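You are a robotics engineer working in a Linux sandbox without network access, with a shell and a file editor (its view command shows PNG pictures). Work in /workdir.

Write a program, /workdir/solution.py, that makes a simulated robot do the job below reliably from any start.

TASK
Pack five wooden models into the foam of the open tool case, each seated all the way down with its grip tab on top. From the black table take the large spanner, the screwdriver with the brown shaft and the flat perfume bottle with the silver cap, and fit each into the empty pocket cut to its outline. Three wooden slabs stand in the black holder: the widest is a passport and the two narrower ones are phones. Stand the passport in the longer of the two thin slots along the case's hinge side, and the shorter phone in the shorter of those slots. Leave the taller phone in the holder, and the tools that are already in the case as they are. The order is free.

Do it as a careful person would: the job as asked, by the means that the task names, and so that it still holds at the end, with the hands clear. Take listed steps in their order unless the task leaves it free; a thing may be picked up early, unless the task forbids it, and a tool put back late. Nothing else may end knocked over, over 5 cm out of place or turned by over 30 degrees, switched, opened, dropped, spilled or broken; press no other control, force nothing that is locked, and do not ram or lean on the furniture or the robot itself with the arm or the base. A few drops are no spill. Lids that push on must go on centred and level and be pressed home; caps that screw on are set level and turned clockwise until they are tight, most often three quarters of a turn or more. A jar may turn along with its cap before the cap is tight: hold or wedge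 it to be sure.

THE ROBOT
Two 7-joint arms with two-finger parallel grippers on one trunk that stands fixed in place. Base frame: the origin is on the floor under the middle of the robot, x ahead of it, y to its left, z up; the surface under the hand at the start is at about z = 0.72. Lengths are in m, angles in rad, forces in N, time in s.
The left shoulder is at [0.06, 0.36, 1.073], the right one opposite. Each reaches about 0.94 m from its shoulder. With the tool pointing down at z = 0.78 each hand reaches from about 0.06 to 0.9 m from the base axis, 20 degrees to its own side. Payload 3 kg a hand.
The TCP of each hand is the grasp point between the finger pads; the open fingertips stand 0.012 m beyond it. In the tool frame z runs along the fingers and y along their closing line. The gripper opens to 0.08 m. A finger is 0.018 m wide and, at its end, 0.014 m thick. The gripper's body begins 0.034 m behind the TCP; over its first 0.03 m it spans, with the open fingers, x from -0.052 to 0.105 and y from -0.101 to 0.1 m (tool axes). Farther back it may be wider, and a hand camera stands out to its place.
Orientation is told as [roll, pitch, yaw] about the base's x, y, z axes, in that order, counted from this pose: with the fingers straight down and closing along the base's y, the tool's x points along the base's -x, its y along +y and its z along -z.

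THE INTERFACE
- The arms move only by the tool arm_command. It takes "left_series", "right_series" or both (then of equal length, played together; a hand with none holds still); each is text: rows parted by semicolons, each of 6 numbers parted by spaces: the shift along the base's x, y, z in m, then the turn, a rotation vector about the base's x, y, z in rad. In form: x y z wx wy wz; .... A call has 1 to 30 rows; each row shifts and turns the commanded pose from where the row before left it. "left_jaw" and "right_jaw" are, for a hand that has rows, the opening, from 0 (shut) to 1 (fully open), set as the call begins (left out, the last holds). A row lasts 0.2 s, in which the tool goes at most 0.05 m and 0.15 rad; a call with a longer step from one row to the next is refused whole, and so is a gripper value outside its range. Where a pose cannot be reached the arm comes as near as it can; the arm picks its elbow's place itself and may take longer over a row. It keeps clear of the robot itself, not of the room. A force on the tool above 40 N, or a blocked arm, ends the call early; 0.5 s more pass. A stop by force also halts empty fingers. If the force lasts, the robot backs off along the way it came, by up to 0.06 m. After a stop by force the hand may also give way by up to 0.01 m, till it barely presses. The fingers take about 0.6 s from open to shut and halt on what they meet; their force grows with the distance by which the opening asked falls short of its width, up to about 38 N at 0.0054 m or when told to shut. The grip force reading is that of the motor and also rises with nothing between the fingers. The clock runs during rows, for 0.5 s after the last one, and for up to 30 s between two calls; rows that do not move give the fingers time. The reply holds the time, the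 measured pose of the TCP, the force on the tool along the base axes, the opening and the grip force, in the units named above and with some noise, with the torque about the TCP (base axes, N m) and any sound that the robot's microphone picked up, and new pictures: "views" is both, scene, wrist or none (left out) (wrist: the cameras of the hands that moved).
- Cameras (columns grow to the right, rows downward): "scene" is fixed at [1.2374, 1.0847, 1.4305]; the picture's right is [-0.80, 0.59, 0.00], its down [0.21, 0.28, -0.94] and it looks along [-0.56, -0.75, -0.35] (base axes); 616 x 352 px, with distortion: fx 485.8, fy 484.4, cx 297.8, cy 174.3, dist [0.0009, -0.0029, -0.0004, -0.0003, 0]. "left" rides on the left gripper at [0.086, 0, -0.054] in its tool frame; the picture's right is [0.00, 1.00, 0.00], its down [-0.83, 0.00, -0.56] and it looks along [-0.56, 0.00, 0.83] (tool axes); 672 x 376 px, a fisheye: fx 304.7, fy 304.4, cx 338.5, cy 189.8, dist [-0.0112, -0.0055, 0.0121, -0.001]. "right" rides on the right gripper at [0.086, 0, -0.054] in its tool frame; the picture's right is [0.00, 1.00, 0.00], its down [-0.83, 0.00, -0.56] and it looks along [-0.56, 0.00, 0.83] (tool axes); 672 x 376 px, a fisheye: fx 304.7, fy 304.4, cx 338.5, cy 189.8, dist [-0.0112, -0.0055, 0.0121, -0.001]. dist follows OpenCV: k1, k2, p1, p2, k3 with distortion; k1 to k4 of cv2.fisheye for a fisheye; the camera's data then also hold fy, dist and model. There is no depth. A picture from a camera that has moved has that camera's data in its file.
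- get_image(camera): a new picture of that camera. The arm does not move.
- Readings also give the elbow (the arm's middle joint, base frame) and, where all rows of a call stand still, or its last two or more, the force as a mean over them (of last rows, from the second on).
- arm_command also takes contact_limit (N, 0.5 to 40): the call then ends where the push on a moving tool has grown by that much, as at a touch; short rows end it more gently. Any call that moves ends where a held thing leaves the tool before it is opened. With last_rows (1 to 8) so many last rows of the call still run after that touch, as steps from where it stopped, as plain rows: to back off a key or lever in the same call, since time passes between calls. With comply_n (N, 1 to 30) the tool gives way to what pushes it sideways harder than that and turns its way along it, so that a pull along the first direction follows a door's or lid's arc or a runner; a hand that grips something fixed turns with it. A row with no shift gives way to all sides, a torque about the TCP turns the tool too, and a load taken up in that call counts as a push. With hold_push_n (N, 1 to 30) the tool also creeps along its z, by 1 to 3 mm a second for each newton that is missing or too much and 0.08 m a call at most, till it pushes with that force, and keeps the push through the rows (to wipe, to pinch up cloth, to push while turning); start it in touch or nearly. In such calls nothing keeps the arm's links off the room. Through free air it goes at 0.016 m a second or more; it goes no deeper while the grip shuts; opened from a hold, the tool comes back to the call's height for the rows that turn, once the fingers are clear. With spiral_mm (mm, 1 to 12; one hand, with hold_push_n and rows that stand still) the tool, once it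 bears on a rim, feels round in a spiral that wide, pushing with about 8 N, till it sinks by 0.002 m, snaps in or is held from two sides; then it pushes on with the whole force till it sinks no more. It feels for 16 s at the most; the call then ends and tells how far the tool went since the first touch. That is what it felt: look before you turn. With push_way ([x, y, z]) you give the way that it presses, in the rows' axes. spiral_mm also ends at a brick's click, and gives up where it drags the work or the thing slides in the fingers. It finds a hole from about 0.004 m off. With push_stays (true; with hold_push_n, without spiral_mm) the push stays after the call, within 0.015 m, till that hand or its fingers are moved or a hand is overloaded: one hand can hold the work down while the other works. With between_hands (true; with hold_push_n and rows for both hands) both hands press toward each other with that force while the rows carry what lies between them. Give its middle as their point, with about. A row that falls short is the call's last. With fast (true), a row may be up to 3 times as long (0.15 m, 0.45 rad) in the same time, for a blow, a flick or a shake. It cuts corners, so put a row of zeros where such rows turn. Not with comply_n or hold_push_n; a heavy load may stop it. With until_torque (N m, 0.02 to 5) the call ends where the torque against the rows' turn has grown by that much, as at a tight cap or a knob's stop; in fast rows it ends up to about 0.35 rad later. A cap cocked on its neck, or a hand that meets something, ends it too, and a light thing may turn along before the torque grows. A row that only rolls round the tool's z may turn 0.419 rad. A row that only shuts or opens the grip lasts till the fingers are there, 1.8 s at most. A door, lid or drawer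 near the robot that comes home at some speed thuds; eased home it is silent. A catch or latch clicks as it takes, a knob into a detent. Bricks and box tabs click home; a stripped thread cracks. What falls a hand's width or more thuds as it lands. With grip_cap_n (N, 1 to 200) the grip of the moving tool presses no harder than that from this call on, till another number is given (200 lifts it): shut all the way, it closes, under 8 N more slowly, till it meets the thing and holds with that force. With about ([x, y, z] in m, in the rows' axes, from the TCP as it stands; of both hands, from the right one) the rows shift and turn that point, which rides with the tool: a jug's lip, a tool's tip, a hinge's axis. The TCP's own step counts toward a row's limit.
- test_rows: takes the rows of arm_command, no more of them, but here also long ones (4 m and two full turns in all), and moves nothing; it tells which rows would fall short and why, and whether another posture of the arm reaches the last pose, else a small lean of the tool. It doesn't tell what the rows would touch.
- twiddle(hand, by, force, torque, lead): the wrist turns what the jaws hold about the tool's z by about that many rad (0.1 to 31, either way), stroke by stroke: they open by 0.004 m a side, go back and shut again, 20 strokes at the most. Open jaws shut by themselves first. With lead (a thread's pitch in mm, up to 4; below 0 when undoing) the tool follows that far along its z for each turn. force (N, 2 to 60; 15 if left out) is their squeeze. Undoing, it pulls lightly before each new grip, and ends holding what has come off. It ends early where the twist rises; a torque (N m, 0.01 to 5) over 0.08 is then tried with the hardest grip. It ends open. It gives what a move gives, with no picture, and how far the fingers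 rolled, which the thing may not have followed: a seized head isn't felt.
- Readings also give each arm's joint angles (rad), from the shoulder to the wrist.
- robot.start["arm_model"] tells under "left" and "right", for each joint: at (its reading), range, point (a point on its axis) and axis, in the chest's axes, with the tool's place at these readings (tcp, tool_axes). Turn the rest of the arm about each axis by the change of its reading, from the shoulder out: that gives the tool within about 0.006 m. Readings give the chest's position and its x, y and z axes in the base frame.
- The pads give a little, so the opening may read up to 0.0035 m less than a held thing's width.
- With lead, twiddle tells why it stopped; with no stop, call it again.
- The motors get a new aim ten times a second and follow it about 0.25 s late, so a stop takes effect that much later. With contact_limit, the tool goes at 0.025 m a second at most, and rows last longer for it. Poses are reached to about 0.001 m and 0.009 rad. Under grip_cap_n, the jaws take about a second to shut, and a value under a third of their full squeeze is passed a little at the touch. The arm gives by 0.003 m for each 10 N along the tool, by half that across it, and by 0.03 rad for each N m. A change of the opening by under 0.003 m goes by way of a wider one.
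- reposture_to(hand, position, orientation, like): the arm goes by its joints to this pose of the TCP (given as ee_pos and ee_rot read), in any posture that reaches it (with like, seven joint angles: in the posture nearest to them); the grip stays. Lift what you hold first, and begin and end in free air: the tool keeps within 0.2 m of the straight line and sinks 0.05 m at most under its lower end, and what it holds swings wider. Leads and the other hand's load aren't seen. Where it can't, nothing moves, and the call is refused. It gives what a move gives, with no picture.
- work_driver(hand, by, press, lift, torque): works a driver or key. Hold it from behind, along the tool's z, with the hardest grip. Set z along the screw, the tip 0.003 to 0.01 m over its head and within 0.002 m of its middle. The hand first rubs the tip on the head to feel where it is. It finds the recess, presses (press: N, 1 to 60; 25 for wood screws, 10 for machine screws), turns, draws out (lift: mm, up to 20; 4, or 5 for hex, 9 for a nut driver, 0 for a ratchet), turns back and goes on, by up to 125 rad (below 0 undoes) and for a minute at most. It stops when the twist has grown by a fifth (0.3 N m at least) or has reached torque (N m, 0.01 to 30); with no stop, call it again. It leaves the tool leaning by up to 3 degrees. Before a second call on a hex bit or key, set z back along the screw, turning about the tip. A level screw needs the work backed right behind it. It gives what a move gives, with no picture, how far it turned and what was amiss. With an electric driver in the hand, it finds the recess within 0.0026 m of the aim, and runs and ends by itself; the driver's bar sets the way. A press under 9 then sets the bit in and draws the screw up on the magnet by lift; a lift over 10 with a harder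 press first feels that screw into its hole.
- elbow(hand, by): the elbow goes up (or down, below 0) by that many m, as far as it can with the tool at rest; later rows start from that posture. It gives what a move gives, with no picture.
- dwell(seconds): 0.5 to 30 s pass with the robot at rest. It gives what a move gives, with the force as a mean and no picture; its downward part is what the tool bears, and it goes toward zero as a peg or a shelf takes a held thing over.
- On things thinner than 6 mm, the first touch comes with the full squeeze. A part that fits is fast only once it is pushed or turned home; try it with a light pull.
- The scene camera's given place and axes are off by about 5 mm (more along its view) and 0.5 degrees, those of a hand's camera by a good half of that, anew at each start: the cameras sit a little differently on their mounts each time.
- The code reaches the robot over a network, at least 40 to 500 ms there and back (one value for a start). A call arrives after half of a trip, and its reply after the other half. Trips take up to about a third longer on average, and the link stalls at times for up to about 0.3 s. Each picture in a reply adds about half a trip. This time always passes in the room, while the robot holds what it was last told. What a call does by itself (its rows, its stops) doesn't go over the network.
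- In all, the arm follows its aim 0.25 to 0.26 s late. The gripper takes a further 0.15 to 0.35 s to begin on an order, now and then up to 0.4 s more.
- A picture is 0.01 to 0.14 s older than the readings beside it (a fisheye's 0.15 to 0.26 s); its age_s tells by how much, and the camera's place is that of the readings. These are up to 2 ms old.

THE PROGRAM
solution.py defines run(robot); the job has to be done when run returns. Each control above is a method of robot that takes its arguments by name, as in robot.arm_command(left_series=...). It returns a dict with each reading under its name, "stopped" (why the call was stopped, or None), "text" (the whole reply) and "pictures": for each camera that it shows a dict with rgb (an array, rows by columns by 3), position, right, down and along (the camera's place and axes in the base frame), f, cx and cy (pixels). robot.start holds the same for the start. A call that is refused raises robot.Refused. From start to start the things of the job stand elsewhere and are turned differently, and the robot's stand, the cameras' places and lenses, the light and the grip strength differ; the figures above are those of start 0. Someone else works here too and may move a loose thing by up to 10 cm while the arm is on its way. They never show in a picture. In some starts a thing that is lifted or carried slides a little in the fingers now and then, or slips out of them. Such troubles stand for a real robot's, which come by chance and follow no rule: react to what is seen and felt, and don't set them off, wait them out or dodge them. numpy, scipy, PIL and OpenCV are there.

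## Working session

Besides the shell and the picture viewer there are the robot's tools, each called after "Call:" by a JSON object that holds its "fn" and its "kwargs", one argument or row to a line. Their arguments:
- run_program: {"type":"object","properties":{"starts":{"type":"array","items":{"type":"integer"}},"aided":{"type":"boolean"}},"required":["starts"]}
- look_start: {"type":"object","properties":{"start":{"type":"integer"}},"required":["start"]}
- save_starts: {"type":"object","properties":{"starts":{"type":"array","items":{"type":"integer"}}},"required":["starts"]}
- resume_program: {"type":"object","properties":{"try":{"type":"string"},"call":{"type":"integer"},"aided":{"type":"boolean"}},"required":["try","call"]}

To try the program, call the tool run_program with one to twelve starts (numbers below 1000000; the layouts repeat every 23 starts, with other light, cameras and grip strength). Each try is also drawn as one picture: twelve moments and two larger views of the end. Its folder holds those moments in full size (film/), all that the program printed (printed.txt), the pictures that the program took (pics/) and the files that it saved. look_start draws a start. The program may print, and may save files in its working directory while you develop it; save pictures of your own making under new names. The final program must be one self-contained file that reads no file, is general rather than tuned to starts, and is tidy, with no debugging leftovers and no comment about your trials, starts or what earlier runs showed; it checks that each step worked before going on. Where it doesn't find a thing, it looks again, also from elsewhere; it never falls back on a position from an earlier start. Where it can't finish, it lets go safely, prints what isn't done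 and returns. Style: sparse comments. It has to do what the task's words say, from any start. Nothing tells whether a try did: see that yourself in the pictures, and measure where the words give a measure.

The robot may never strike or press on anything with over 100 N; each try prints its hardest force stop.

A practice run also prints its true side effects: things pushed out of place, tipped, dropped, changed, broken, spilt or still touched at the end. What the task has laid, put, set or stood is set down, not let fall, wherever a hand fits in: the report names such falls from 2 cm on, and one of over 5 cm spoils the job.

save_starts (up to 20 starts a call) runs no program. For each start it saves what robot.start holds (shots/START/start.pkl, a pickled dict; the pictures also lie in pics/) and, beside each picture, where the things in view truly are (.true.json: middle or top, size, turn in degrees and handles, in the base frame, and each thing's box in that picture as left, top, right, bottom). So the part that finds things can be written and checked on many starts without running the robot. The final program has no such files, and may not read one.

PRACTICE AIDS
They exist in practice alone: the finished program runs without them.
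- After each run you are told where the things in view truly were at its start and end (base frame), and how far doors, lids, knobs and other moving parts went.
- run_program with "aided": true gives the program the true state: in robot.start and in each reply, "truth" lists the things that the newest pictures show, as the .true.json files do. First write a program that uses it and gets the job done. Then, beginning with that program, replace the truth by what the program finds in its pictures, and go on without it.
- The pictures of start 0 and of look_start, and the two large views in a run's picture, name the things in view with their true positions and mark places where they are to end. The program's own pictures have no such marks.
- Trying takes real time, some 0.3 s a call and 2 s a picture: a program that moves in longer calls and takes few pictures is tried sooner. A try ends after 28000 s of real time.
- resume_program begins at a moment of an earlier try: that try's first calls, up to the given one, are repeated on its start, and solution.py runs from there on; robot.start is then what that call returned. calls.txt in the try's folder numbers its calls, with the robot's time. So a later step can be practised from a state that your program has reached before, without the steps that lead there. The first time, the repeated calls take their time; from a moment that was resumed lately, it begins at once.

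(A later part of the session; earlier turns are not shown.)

```bash
cd /workdir && wc -l src/*.py dev/*.py && cat src/a_geometry.py src/b_models.py
```

```text
   191 src/a_geometry.py
   159 src/b_models.py
   243 src/c_vision.py
   226 src/d_arm.py
    94 src/e_hand.py
   569 src/f_job.py
    81 dev/aid.py
    31 dev/ba.py
    51 dev/ba2.py
    49 dev/ba3.py
    56 dev/ba4.py
    27 dev/base.py
     4 dev/build.py
    22 dev/digest.py
    23 dev/drop.py
     9 dev/edit.py
    46 dev/fitshapes.py
    42 dev/lib.py
   104 dev/mock.py
    11 dev/mont.py
    43 dev/plan_test.py
    23 dev/shapes_fit.py
    22 dev/t1.py
    12 dev/t10.py
    10 dev/t11.py
    17 dev/t12.py
     6 dev/t13.py
     9 dev/t14.py
     9 dev/t15.py
    24 dev/t16.py
    12 dev/t17.py
     9 dev/t18.py
    10 dev/t19.py
    20 dev/t2.py
     5 dev/t20.py
     5 dev/t21.py
    13 dev/t22.py
    24 dev/t23.py
     8 dev/t24.py
    12 dev/t3.py
     9 dev/t4.py
    28 dev/t5.py
    28 dev/t6.py
    21 dev/t7.py
     9 dev/t8.py
     9 dev/t9.py
    64 dev/vis0.py
  2499 total
"""Packs the spanner, screwdriver, perfume bottle, passport and short phone into the foam of the tool case.

The hand cameras are calibrated on the foam, and every model is located by fitting its known outline to the
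pictures. Grips and routes are chosen by simulating the arm among the things found.
"""
import collections
import contextlib
import functools
import itertools

import cv2
import numpy as np
from scipy.spatial.transform import Rotation

MM = 1e-3
DEG = np.pi / 180
TABLE_Z = 0.72
X, Y, Z = np.eye(3)


# ---------------------------------------------------------------- geometry

def pose(position=(0, 0, 0), rotvec=(0, 0, 0)):
    position, rotvec = np.broadcast_arrays(np.asarray(position, float), np.asarray(rotvec, float))
    frame = np.zeros(position.shape[:-1] + (4, 4))
    frame[..., :3, :3] = Rotation.from_rotvec(np.array(rotvec).reshape(-1, 3)).as_matrix().reshape(frame.shape[:-2] + (3, 3))
    frame[..., :3, 3] = position
    frame[..., 3, 3] = 1
    return frame


def turn(axis, angle):
    return pose(rotvec=np.multiply.outer(angle, axis))


def inverse(frame):
    return np.linalg.inv(frame)


def carry(frame, points):
    return points @ np.swapaxes(frame[..., :3, :3], -1, -2) + frame[..., None, :3, 3]


def origin(frame):
    return frame[..., :3, 3]


def shifted(frame, offset):
    return pose(offset) @ frame


def rotvec(matrix):
    matrix = matrix[..., :3, :3]
    return Rotation.from_matrix(matrix.reshape(-1, 3, 3)).as_rotvec().reshape(matrix.shape[:-2] + (3,))


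def difference(start, end):
    """Shift and turn, in base axes, that lead from one pose to another."""
    spin = rotvec(end[..., :3, :3] @ np.swapaxes(start[..., :3, :3], -1, -2))
    return np.concatenate([origin(end) - origin(start), spin], -1)


def heading(frame):
    return np.arctan2(frame[..., 1, 0], frame[..., 0, 0])


def norm(vectors):
    return np.linalg.norm(vectors, axis=-1)


def unit(vectors):
    return vectors / (norm(vectors)[..., None] + 1e-12)


def dot(a, b):
    return (a * b).sum(-1)


class Boxes:
    """A set of oriented boxes."""

    def __init__(self, frames=(), halves=()):
        self.frames = np.reshape(frames, (-1, 4, 4))
        self.halves = np.reshape(halves, (-1, 3))

    @classmethod
    def spanning(cls, *spans):
        """Each span is x0, x1, y0, y1, z0, z1 in mm."""
        spans = np.reshape(spans, (-1, 3, 2)) * MM
        return cls(pose(spans.mean(2)), np.ptp(spans, axis=2) / 2)

    def __add__(self, other):
        return Boxes(np.concatenate([self.frames, other.frames]), np.concatenate([self.halves, other.halves]))

    def at(self, frame):
        return Boxes(frame @ self.frames, self.halves)

    def grown(self, margin):
        return Boxes(self.frames, np.maximum(self.halves + margin, 0))

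    def distance(self, points, cap=0.16):
        """Signed distance of each point to the nearest box, up to the cap."""
        flat = np.ascontiguousarray(points.reshape(-1, 3).T, np.float32)
        nearest = np.full(flat.shape[1], cap, np.float32)
        extents = (abs(self.frames[:, :3, :3]) @ self.halves[..., None])[..., 0] + cap
        near = ((origin(self.frames) + extents > flat.min(1)) & (origin(self.frames) - extents < flat.max(1))).all(1)
        for frame, half in zip(inverse(self.frames[near]).astype(np.float32), self.halves[near].astype(np.float32)):
            excess = abs(frame[:3, :3] @ flat + frame[:3, 3:]) - half[:, None]
            inside = np.minimum(excess.max(0), 0)
            nearest = np.minimum(nearest, np.sqrt(np.square(np.maximum(excess, 0)).sum(0)) + inside)
        return nearest.reshape(points.shape[:-1])

    def hide(self, eye, points):
        """Whether a box lies between the eye and each point."""
        rays = np.ascontiguousarray((points - eye).reshape(-1, 3).T, np.float32)
        hidden = np.zeros(rays.shape[1], bool)
        if hidden.size and len(self.halves):
            to_box = inverse(self.frames)
            corners = np.array([(0, 0, 0), *itertools.product(*zip(rays.min(1), rays.max(1)))])
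            hull = carry(to_box, eye + corners).astype(np.float32)
            near = ((hull.min(1) < self.halves) & (hull.max(1) > -self.halves)).all(1)
            for axes, start, half in zip(to_box[near, :3, :3], hull[near, 0, :, None], self.halves[near, :, None]):
                pace = 1 / (axes.astype(np.float32) @ rays + 1e-9)
                middle, reach = -start * pace, half.astype(np.float32) * abs(pace)
                hidden |= (middle - reach).max(0).clip(0) < np.minimum((middle + reach).min(0), 1)
        return hidden.reshape(points.shape[:-1])

    def skin(self, spacing):
        """Points that cover the faces of the boxes."""
        points = []
        for frame, half in zip(self.frames, self.halves):
            grid = np.array(list(itertools.product(*(np.linspace(-1, 1, int(2 * h / spacing) + 2) for h in half))))
            points.append(carry(frame, grid[abs(grid).max(1) == 1] * half))
        return np.concatenate(points)


def arc(x, y, radius, start=0, end=352.5):
    angles = np.linspace(start, end, int(abs(end - start) / 7.5 * min(1, (radius / 30) ** 0.5)) + 2) * DEG
    return np.c_[x + radius * np.cos(angles), y + radius * np.sin(angles)]


def rounded(x0, x1, y0, y1, radius=0.0):
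    if not radius:
        return np.array([(x1, y1), (x0, y1), (x0, y0), (x1, y0)], float)
    centres = rounded(x0 + radius, x1 - radius, y0 + radius, y1 - radius)
    return np.concatenate([arc(x, y, radius, 90 * k, 90 * k + 90) for k, (x, y) in enumerate(centres)])


def mirrored(half):
    """Completes an outline, given for y > 0 from +x to -x, by its mirror image."""
    half = np.vstack(half)
    return np.concatenate([half, (half * (1, -1))[half[:, 1] > 1e-6][::-1]])


def walk(outline, spacing):
    """Evenly spread points of a closed outline, with the direction at each."""
    sides = np.roll(outline, -1, 0) - outline
    reached = np.r_[0, np.cumsum(norm(sides))]
    count = round(reached[-1] / spacing)
    places = (np.arange(count) + 0.5) * reached[-1] / count
    side = np.searchsorted(reached, places) - 1
    directions = unit(sides)[side]
    return outline[side] + directions * (places - reached[side])[:, None], directions


WOOD, GROOVE, METAL = range(3)


def prism(outline, z0, z1, frame=np.eye(4), taper=1.0, kind=WOOD, spacing=2.5, ends=(0, 1)):
    """Edge samples of an extruded outline (mm, anticlockwise).

    Each row holds the point, the edge's direction, the normals of the two faces that meet there, and the kind.
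    """
    rows = []

    def add(xy, share, direction, first, second):
        xy, share = np.asarray(xy), np.broadcast_to(share, len(xy))
        points = np.c_[xy * (1 + (taper - 1) * share)[:, None], z0 + (z1 - z0) * share] * MM
        vectors = [np.broadcast_to(v, points.shape) @ frame[:3, :3].T for v in (direction, first, second)]
        rows.append(np.c_[carry(frame, points), *vectors, np.full(len(points), kind)])

    points, directions = walk(outline, spacing)
    directions = np.c_[directions, np.zeros(len(points))]
    for end in ends:
        add(points, end, directions, (2 * end - 1) * Z, np.cross(directions, Z))
    sides = np.c_[unit(np.roll(outline, -1, 0) - outline), np.zeros(len(outline))]
    count = max(8, round((z1 - z0) / spacing))
    for corner, before, after in zip(outline, np.roll(sides, 1, 0), sides):
        if z1 - z0 > 4 and np.cross(before, after)[2] > 0:
            add(np.tile(corner, (count, 1)), (np.arange(count) + 0.5) / count, Z, np.cross(before, Z), np.cross(after, Z))
    return np.concatenate(rows)


# ---------------------------------------------------------------- the things (mm)

ALONG_X = pose(rotvec=(0, np.pi / 2, 0))
UPRIGHT = pose(rotvec=(np.pi / 2, 0, 0))
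FOAM_Z = TABLE_Z + 208 * MM
HOLDER_FLOOR_Z = TABLE_Z + 24 * MM
HOLDER_HEIGHT = 79 * MM


def placed(x, y, z, yaw=0.0):
    return pose(np.multiply((x, y, z), MM), Z * yaw * DEG)


def spanner_outline(ring, ring_radius, jaw, jaw_radius, shaft, gap, apex, flank):
    def angle(side, radius):
        return np.arcsin(side / radius) / DEG

    return mirrored([(apex, 0), (flank, gap), arc(jaw, 0, jaw_radius, angle(gap, jaw_radius), 180 - angle(shaft, jaw_radius)),
                     arc(ring, 0, ring_radius, angle(shaft, ring_radius), 180)])


class Foam:
    """The outlines of the pockets. The case's frame lies in the middle of the foam's top, with the hinge toward -y."""

    def __init__(self):
        def groove(outline, frame=np.eye(4)):
            return prism(outline, 0, 0, frame, kind=GROOVE, ends=(1,), spacing=3)

        bottle = groove(rounded(-255.9, -155.6, -100.6, -32, 9.1))
        cap = groove(rounded(-228.9, -182.6, -129.6, -90, 10.2))
        handle = groove(rounded(-151.4, 0, -131.9, -107, 8.7))
        mirror = groove(rounded(-32.3, 114.2, -174.5, -64.1, 22.8))
        self.solid = Boxes()
        self.edges = np.concatenate([
            groove(spanner_outline(-98.5, 35.7, 99.6, 37.1, 19, 10.2, 89.1, 96), placed(-124.4, 58.4, 0, 0.63)),
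            groove(mirrored([(111.4, 11.7), (-4.3, 17.4), (-4.3, 26.2), (-111.3, 26.2)]), placed(-137, 131.3, 0, 180)),
            groove(np.array([(-207.1, -29), (-77.3, -29), (-77.3, 15.1), (-108.1, 15.1), (-108.1, 32.2), (-176.1, 32.2),
                             (-176.1, 15.1), (-207.1, 15.1)])),
            bottle[(bottle[:, 1] > -0.095) | (abs(bottle[:, 0] + 0.2065) > 0.0285)],
            cap[cap[:, 1] < -0.108],
            handle[handle[:, 0] < -0.038],
            mirror[(mirror[:, 0] > -0.025) | (abs(mirror[:, 1] + 0.12) > 0.018)],
            groove(rounded(-128.9, -88.1, -101.9, -37.4, 8.2)),
            groove(rounded(-247.3, -149.2, -160.8, -142.2)),
            groove(rounded(-131.1, -52.8, -159.2, -142.6)),
            groove(rounded(32.6, 101.2, -57.9, 10.6, 21.4))])


def bar(start, end, half):
    start, end = np.multiply(start, MM), np.multiply(end, MM)
    along = unit(end - start)
    frame = pose((start + end) / 2, unit(np.cross(Z, along)) * np.arccos(along[2]))
    return Boxes(frame, (half * MM, half * MM, norm(end - start) / 2))


FOAM = Foam()
CASE = (Boxes.spanning((-342, 342, -258, 244, -163, 0), (-342, -327, -258, 244, 0, 13), (-342, 342, 229, 244, 0, 13),
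                       (-342, 342, -262, -243, 0, 13), (-215, 215, 244, 264, -90, 10), (20, 342, -200, 190, 0, 25),
                       (-352, -290, 192, 254, -209, -100), (-352, -290, -268, -206, -209, -100))
        + Boxes.spanning((-346, 346, -140, 0, 0, 510)).at(placed(0, -262, 13) @ turn(X, 4 * DEG))
        + bar((-324, -45, 0), (-324, -298, 197), 10))
GLASS = Boxes.spanning((-400, 420, 925, 945, -209, 305), (-400, 420, -415, -395, -209, 305))
TABLE_TOP = Boxes.spanning((-650, 420, -390, 930, -300, 100))
TABLE = Boxes(pose((0, 0, TABLE_Z - 0.5)), (3, 3, 0.5))
HOLDER_SLOT = Boxes.spanning((-60, 60, -25, 25, 0, HOLDER_HEIGHT / MM + 2))
TRUNK = Boxes.spanning((-130, 10, -70, 70, 600, 1800), (-60, 145, 275, 445, 600, 1150), (-60, 145, -445, -275, 600, 1150))


class Model:
    """A wooden model: x runs along its grip tab, and z up from its underside.

    `rolls` are the angles about x at which it can lie. Each of the `pinches` is a closing line, the width along it,
    and the places where the fingers can close.
    """

    def __init__(self, name, edges, body, tab, rolls, pinches, seat=None, inset=1):
        self.name, self.seat = name, seat
        self.tab = np.reshape(tab, (3, 2)) * MM
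        self.height = self.tab[2, 1]
        self.slab = self.height > 0.1
        self.edges = np.concatenate([*edges, prism(rounded(*tab[:4]), *tab[4:], ends=(1,), spacing=1.5)])
        self.bulk = Boxes.spanning(*body, tab)
        self.solid = Boxes.spanning(*body).grown(np.multiply((inset, inset, 1), -MM)) + Boxes.spanning(tab).grown(-MM)
        self.points = self.bulk.skin(14 * MM)
        self.middle = (self.points.min(0) + self.points.max(0)) / 2
        self.rests = turn(X, np.multiply(rolls, DEG)) @ pose(-self.middle)
        self.rests[:, 2, 3] -= carry(self.rests, self.points)[..., 2].min(1)
        knob = [(np.mean(tab[:2]), np.mean(tab[2:4]), tab[5] - 6)]
        self.pinches = [*pinches, (X, tab[1] - tab[0], knob), (Y, tab[3] - tab[2], knob)]
        self.pose = None
        self.leads = []
        self.failures = []
        self.rechecked = False

    def lookalikes(self, frame):
        """Poses that a fit may take for this one: shifted lengthwise, or with the two ends of the body swapped."""
        swapped = self.bulk.frames[0] @ turn(Z, np.pi) @ inverse(self.bulk.frames[0])
        return [frame @ placed(along, 0, 0) for along in (10, -10, 20, -20)] + [frame @ swapped] * (not self.slab)


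def spanner():
    hexagon = np.array([(15.8 * np.cos(a) - 98.5, 15.8 * np.sin(a)) for a in np.arange(6) * -60 * DEG])
    edges = [prism(spanner_outline(-98.5, 32, 100.7, 33.6, 15.2, 13.8, 85.5, 94.6), 0, 15), prism(hexagon, 0, 15, ends=(1,))]
    plan = [(-83, 86, -15, 15), (-129, -114, -12, 12), (-122, -75, 13, 23), (-122, -75, -23, -13), (-110, -87, 13, 31),
            (-110, -87, -31, -13), (76, 126, 14, 23), (76, 126, -23, -14), (88, 113, 14, 32), (88, 113, -32, -14)]
    pinches = [(Y, 30.4, [(x, 0, 7.5) for x in (-55, -25, 25, 55)]), (Y, 64, [(-98.5, 0, 7.5)]), (Y, 67, [(100.7, 0, 7.5)]),
               (Z, 15, [(-50, 0, 7.5), (50, 0, 7.5), *itertools.product((-98.5, 100), (-23, 23), [7.5])])]
    return Model('large spanner', edges, [(*p, 0, 15) for p in plan], (-28.2, 28.2, -3.3, 3.3, 15, 37),
                 (0, 90, -90, 143, -143), pinches, placed(-124.4, 58.9, -16, 0.63))


def screwdriver():
    def notch(x, y, outward):
        return arc(x + 0.6 * np.cos(outward * DEG), y + 0.6 * np.sin(outward * DEG), 3, outward - 101.5, outward - 258.5)

    front, back, side = -7.6, -108.6, 20.4
    handle = mirrored([notch(front, 0, 0)[4:], notch(front, 12.4, 0), (front, side),
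                       *(notch(x, side, 90) for x in np.linspace(-14.7, -101.5, 10)),
                       (back, side), notch(back, 12.4, 180), notch(back, 0, 180)[:4]])
    edges = [prism(handle, 31.3, 31.3, ends=(1,), spacing=2), prism(handle, 0, 0, ends=(0,), spacing=3),
             prism(rounded(back, front, -side, side), 0, 31.3, ends=()), prism(rounded(84, 108.4, -7.5, 7.5), 14, 17, ends=(1,)),
             prism(arc(0, 0, 14.1), -5, 76, placed(0, 0, 15.9) @ ALONG_X, taper=0.657, ends=())]
    body = [(back, front, -side, side, 0, 31.3), (-8, 36, -10, 10, 6, 26), (36, 82, -8, 8, 8, 24), (82, 108.4, -7.5, 7.5, 12, 17)]
    pinches = [(Y, 2 * side, [(x, 0, 18) for x in (-95, -58, -22)]), (Z, 31.3, [(-101, 0, 15.6), (-20, 0, 15.6)])]
    return Model('screwdriver', edges, body, (-88, -37, -3.3, 3.3, 31.3, 53), (0, 90, -90), pinches,
                 placed(-137, 131.3, -30, 180), inset=3)


def bottle():
    axis = placed(0, 0, 11) @ ALONG_X
    edges = [prism(rounded(-41.5, 19.8, -46.8, 46.8, 5.3), 0, 22), prism(arc(0, 0, 10.1), 19.8, 24.9, axis, ends=(1,)),
             prism(arc(0, 0, 11.5), 26, 44.5, axis, kind=METAL, ends=(1,))]
    body = [(-41.5, 19.8, -46.8, 46.8, 0, 22), (19.8, 44.5, -8.5, 8.5, 2.5, 19.5)]
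    shoulders = [(-10.85, -32, 11), (-10.85, 32, 11)]
    return Model('perfume bottle', edges, body, (-33.9, 15.3, -1.4, 5.2, 22, 47.2), (0, 90, -90, 149, -151),
                 [(X, 61.3, shoulders), (Z, 22, shoulders)], placed(-205.8, -77.1, -24, -90))


def slab(name, width, thickness, top, radius, tab, height, seat=None):
    w, t = width / 2, thickness / 2
    edges = [prism(rounded(-w, w, 0, top, radius), -t, t, UPRIGHT)]
    body = [(radius - w, w - radius, -t, t, 0, top), (-w, w, -t, t, radius, top - radius)]
    levels = (16, top / 2, top - 16)
    pinches = [(Y, thickness, list(itertools.product((12 - w, 0, w - 12), [0], levels)))]
    pinches += [(X, width, [(0, 0, z) for z in levels])] if width < 75 else []
    return Model(name, edges, body, (-tab / 2, tab / 2, -3.3, 3.3, top, height), (90, -90), pinches, seat)


def gripper_boxes(opening):
    gap = opening / 2 / MM
    finger = np.array([(-9, 9, gap, gap + 15, -7, 12), (-10, 10, gap + 5, gap + 21, -16, -5), (-11, 11, gap + 9, gap + 27, -36, -14)])
    other = finger[:, [0, 1, 3, 2, 4, 5]] * (1, 1, -1, -1, 1, 1)
    return Boxes.spanning(*finger, *other, (-24, 24, -101, 101, -50, -34), (-32, 32, -102, 102, -100, -45))


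FITTINGS = Boxes.spanning((66, 110, -18, 18, -88, -42), (32, 70, -14, 14, -100, -62), (-52, -32, -15, 15, -75, -38),
                          (-44, 44, -95, 95, -145, -100))
```

```bash
cd /workdir && cat src/c_vision.py
```

```text
# ---------------------------------------------------------------- seeing

LENS_AXES = np.array([(0, 1, 0), (-0.8272, 0, -0.5619), (-0.5619, 0, 0.8272)]).T
LENS_PLACE = np.array([0.086, 0, -0.054])


class Camera:
    """What is learnt about a hand camera: how it sits on its mount, and its colour cast."""

    def __init__(self):
        self.mount = pose(LENS_PLACE @ LENS_AXES)
        self.blue_gain = 1.0


class View:
    """A picture from a hand camera."""

    def __init__(self, picture, tool, opening, camera):
        self.picture, self.tool, self.camera = picture, tool, camera
        left, _, right = np.linalg.svd(np.stack([picture[k] for k in ('right', 'down', 'along')], 1))
        self.base = pose(origin(tool))
        self.base[:3, :3] = left @ right
        self.gripper = gripper_boxes(opening + 3 * MM).at(tool).grown(2 * MM)
        self.rgb = cv2.GaussianBlur(np.asarray(picture['rgb'], np.float32), (0, 0), 0.6)
        self.grey = self.rgb.mean(2)
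        self.wood = np.maximum(self.rgb[..., 0] - camera.blue_gain * self.rgb[..., 2], -3)

    @property
    def frame(self):
        return self.base @ self.camera.mount

    def project(self, points):
        frame, lens = self.frame, self.picture
        local = (points - origin(frame)) @ frame[:3, :3]
        radius = np.hypot(local[..., 0], local[..., 1]) + 1e-12
        angle = np.minimum(np.arctan2(radius, local[..., 2]), 1.4)
        scale = angle * np.polyval([*lens['dist'][3::-1], 1], angle ** 2) / radius
        return local[..., :2] * scale[..., None] * (lens['f'], lens['fy']) + (lens['cx'], lens['cy'])

    def shows(self, points, screens=Boxes()):
        pixels = self.project(points)
        size = np.array(self.grey.shape[::-1])
        inside = ((pixels > 4) & (pixels < size - 5)).all(-1) & (norm(pixels - size / 2) < 0.48 * size[0])
        inside[inside] = ~(self.gripper + screens).hide(origin(self.frame), points[inside])
        return inside

    def sample(self, image, points):
        return lookup(image, self.project(points))


def lookup(image, pixels):
    grid = np.ascontiguousarray(pixels, np.float32)
    if grid.ndim == 2:
        return lookup(image, grid[None])[0]
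    if not grid.size:
        return np.zeros(grid.shape[:2] + image.shape[2:])
    return cv2.remap(image, grid, None, cv2.INTER_LINEAR, borderMode=cv2.BORDER_REPLICATE)


def expected_edges(view, shape, frame, screens, reach):
    """The edge samples that should show: their index, place, direction, darker side and whether they are contours."""
    eye = origin(view.frame)
    points = carry(frame, shape.edges[:, :3])
    along, first, second = (shape.edges[:, k:k + 3] @ frame[:3, :3].T for k in (3, 6, 9))
    kind = shape.edges[:, 12]
    sight = unit(eye - points)
    facing_first, facing_second = dot(first, sight), dot(second, sight)
    body = shape.solid.at(frame)
    contour = ((facing_first > 0) != (facing_second > 0)) & (kind != GROOVE)
    contour[contour] = ~body.hide(eye, points[contour] - 0.1 * sight[contour])
    rise = first[:, 2] - second[:, 2]
    lit = np.where(rise > 0, facing_first, facing_second) > 0.1
    lit &= (abs(rise) > 0.5) & (np.maximum(first[:, 2], second[:, 2]) > 0.4)
    crease = lit & (facing_first > 0) & (facing_second > 0) & (kind == WOOD)
    darker = np.where(crease[:, None], -np.where(rise[:, None] > 0, first, second), first + second)
    darker[kind == GROOVE] = -second[kind == GROOVE]
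    keep = (contour | crease | (kind == GROOVE)) & (abs(dot(along, sight)) < 0.99)
    keep[keep] = view.shows(points[keep], screens + body)
    faint, bright = keep & ~lit, keep & crease
    if faint.any() and bright.any():
        gaps = norm(view.project(points[faint])[:, None] - view.project(points[bright]))
        keep[faint] = gaps.min(1) > reach + 2
    return np.flatnonzero(keep), points[keep], along[keep], darker[keep], contour[keep]


def measure_edges(view, shape, frame, screens, reach):
    """Searches across each expected edge; gives its index, offset and strength, and how the offset moves."""
    index, points, along, darker, contour = expected_edges(view, shape, frame, screens, reach)
    pixels = view.project(points)
    motion = np.stack([view.project(points + 1e-5 * axis) - pixels for axis in (X, Y, Z)], -1) / 1e-5
    tangent = unit(np.einsum('nij,nj->ni', motion, along))
    normal = tangent[:, ::-1] * (1, -1)
    gradient = np.einsum('ni,nij->nj', normal, motion)
    side = np.where(dot(gradient, darker) < 0, -1, 1)[:, None]
    normal, gradient = normal * side, gradient * side

    offsets = np.arange(-reach - 2.5, reach + 2.6, 0.5)
    line = pixels[:, None] + offsets[:, None] * normal[:, None]
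    grey, wood = (sum(lookup(image, line + k * tangent[:, None]) for k in (-1, 0, 1)) / 3 for image in (view.grey, view.wood))
    drop, fading = (grey[:, 2:-6] - grey[:, 6:-2]) / 2, (wood[:, :-8] - wood[:, 8:]) / 4
    outline = (abs(drop) + fading) * np.clip(fading / 1.5, 0, 1)
    drop = np.where(contour[:, None], np.where(shape.edges[index, 12, None] == METAL, abs(drop), outline), drop)
    before, middle, after = drop[:, :-2], drop[:, 1:-1], drop[:, 2:]
    offsets = offsets[5:-5]
    peaks = np.where((middle >= before) & (middle > after), np.maximum(middle, 0), 0)
    best = np.arange(len(index)), (np.sqrt(peaks) * np.exp(-0.7 * (offsets / reach) ** 2)).argmax(1)
    bend = np.maximum(2 * middle[best] - before[best] - after[best], 1e-6)
    found = offsets[best[1]] + 0.25 * np.clip((after[best] - before[best]) / bend, -1, 1)
    return index, found, peaks[best], points, gradient


def twist_rows(pivot, points, gradient):
    local, pull = carry(inverse(pivot), points), gradient @ pivot[:3, :3]
    return np.c_[pull, np.cross(local, pull)]


class Fit:
    """Pose of a shape fitted to the edges in some views.

    The shape may move from its first guess along and about the pivot's axes, by about `slack` (mm and degrees).
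    With `calibrate`, the mount of the views' camera is fitted too.
    """

    MOUNT_SLACK = np.r_[4 * MM, 4 * MM, 6 * MM, np.full(3, 0.4 * DEG)]
    NOISE = 1.0

    def __init__(self, views, shape, guess, slack, pivot=None, screens=Boxes(), reaches=(8, 5, 3, 2, 2), calibrate=False):
        pivot = shifted(np.eye(4), origin(guess)) if pivot is None else pivot
        slack = np.r_[np.multiply(slack, [MM] * 3 + [DEG] * 3), self.MOUNT_SLACK if calibrate else np.full(6, 1e-9), 0.3]
        state = np.zeros(13)
        mount = views[0].camera.mount
        self.pose, self.match, self.count = guess, 0.0, 0
        for reach in reaches:
            rows, found, strength = [], [], []
            for view in views:
                _, offset, power, points, gradient = measure_edges(view, shape, self.pose, screens, reach)
                rows.append(np.c_[twist_rows(pivot, points, gradient), -twist_rows(view.frame, points, gradient), np.ones(len(points))])
                found.append(offset)
                strength.append(power)
            rows, found, strength = np.concatenate(rows), np.concatenate(found) - state[12], np.concatenate(strength)
            if len(found) < 12:
                self.match = 0.0
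                return
            trust = np.clip((strength - 1.0) / 4, 0, 1)
            step = np.zeros(13)
            for scale in np.geomspace(reach / 2, max(reach / 6, 0.4), 6):
                weight = trust / (1 + ((found - rows @ step) / scale) ** 2) / self.NOISE ** 2
                information = rows.T @ (rows * weight[:, None]) + np.diag(slack ** -2.0)
                step = np.linalg.solve(information, rows.T @ (weight * found) - state / slack ** 2)
            state += step
            self.pose = pivot @ pose(state[:3], state[3:6]) @ inverse(pivot) @ guess
            if calibrate:
                views[0].camera.mount = mount @ pose(state[6:9], state[9:12])
            self.misses = found - rows @ step
            self.count = len(found)
            self.match = float(np.mean((abs(self.misses) < 1.0) & (strength > 1.5)))

    @property
    def score(self):
        return self.match * min(1, self.count / 100)


def best_fit(fits, enough):
    """Goes through the fits until one matches well enough; a later one must be clearly better to be preferred."""
    best = None
    for fit in fits:
        if best is None or fit.match > best.match + 0.07 and fit.count > best.count / 2:
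            best = fit
        if best.match > enough:
            break
    return best


CELL = 4 * MM


def search(field, points, weights, region, yaws, count):
    """The level poses in a region (x0, x1, y0, y1) at which the weighted points gather most of the field."""
    xs, ys = np.arange(*region[:2], CELL), np.arange(*region[2:], CELL)
    half = int(norm(points[:, :2]).max() / CELL) + 2
    scores = np.zeros((len(yaws), len(xs), len(ys)), np.float32)
    for z in np.unique(points[:, 2]):
        layer = field(np.stack(np.broadcast_arrays(xs[:, None], ys, z), -1)).astype(np.float32)
        level = points[:, 2] == z
        for score, yaw in zip(scores, yaws):
            cells = np.round(carry(turn(Z, yaw), points[level])[:, :2] / CELL).astype(int) + half
            kernel = np.zeros((2 * half + 1,) * 2, np.float32)
            np.add.at(kernel, tuple(cells.T), weights[level])
            score += cv2.filter2D(layer, -1, kernel, borderType=cv2.BORDER_CONSTANT)
    found = []
    for _ in range(count):
        k, i, j = np.unravel_index(scores.argmax(), scores.shape)
        found.append((scores[k, i, j], pose((xs[i], ys[j], 0), Z * yaws[k])))
        scores[np.cos(yaws - yaws[k]) > 0.85, max(i - 4, 0):i + 5, max(j - 4, 0):j + 5] = -1
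    return found


def find_case(views):
    """The rough pose of the case, from the pattern of its dark pockets, or None."""
    def relief(points):
        total, seen = 0, 0
        for view in views:
            shade, shows = np.log(view.sample(view.grey, points) + 10), view.shows(points)
            total = total + shows * np.clip((shade - cv2.GaussianBlur(shade, (0, 0), 3)) / 0.08, -1, 1)
            seen = seen + shows
        return total / np.maximum(seen, 1)

    rims, outward = FOAM.edges[:, :3] + FOAM_Z * Z, FOAM.edges[:, 9:12] * 5 * MM
    points = np.concatenate([rims + outward, rims - outward]).round(6)
    weights = np.repeat([1, -1], len(rims)) / (2 * len(rims))
    (score, frame), = search(relief, points, weights, (0.35, 1.3, -0.7, 0.7), np.arange(-30, 31, 2) * DEG, 1)
    return shifted(frame, FOAM_Z * Z) if score > 0.25 else None


def woodiness(views, screens):
    """A field that is 1 where every view that shows the place sees wood, and 0 where one does not; glare may be wood."""
    masks = [np.maximum(np.clip((view.wood - 6) / 8, 0, 1), np.clip((view.grey - 190) / 40, 0, 0.7)) for view in views]

    def field(points):
        least = np.full(points.shape[:-1], 2.0)
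        for view, mask in zip(views, masks):
            least = np.where(view.shows(points, screens), np.minimum(least, view.sample(mask, points)), least)
        return np.where(least > 1, 0.15, least)

    return field


def candidates(model, field, region, rest):
    """Rough poses at which the model, lying as `rest` puts it at the origin, would explain the wood that is seen."""
    bulk = model.bulk.at(rest)
    heights = carry(rest, model.points)[:, 2]
    low, high = heights.min(), heights.max()
    levels = [high - 0.045, high - 0.01] if high - low > 0.06 else [low + 0.25 * (high - low), high - 0.008]
    span = np.arange(-0.15, 0.15, CELL / 2)
    points = np.stack(np.meshgrid(span, span, [*levels, high + 0.012]), -1).reshape(-1, 3)
    gap = bulk.distance(points)
    inside, around = gap < MM, (gap > 5 * MM) & (gap < 15 * MM)
    weights = inside / inside.sum() - 0.8 * around / around.sum()
    yaws = np.arange(0, 180 if model.slab and rest[2, 2] > 0.9 else 360, 6) * DEG
    found = search(field, points[weights != 0], weights[weights != 0], region, yaws, 5)
    return [frame @ rest for score, frame in found if score > 0.2]
```

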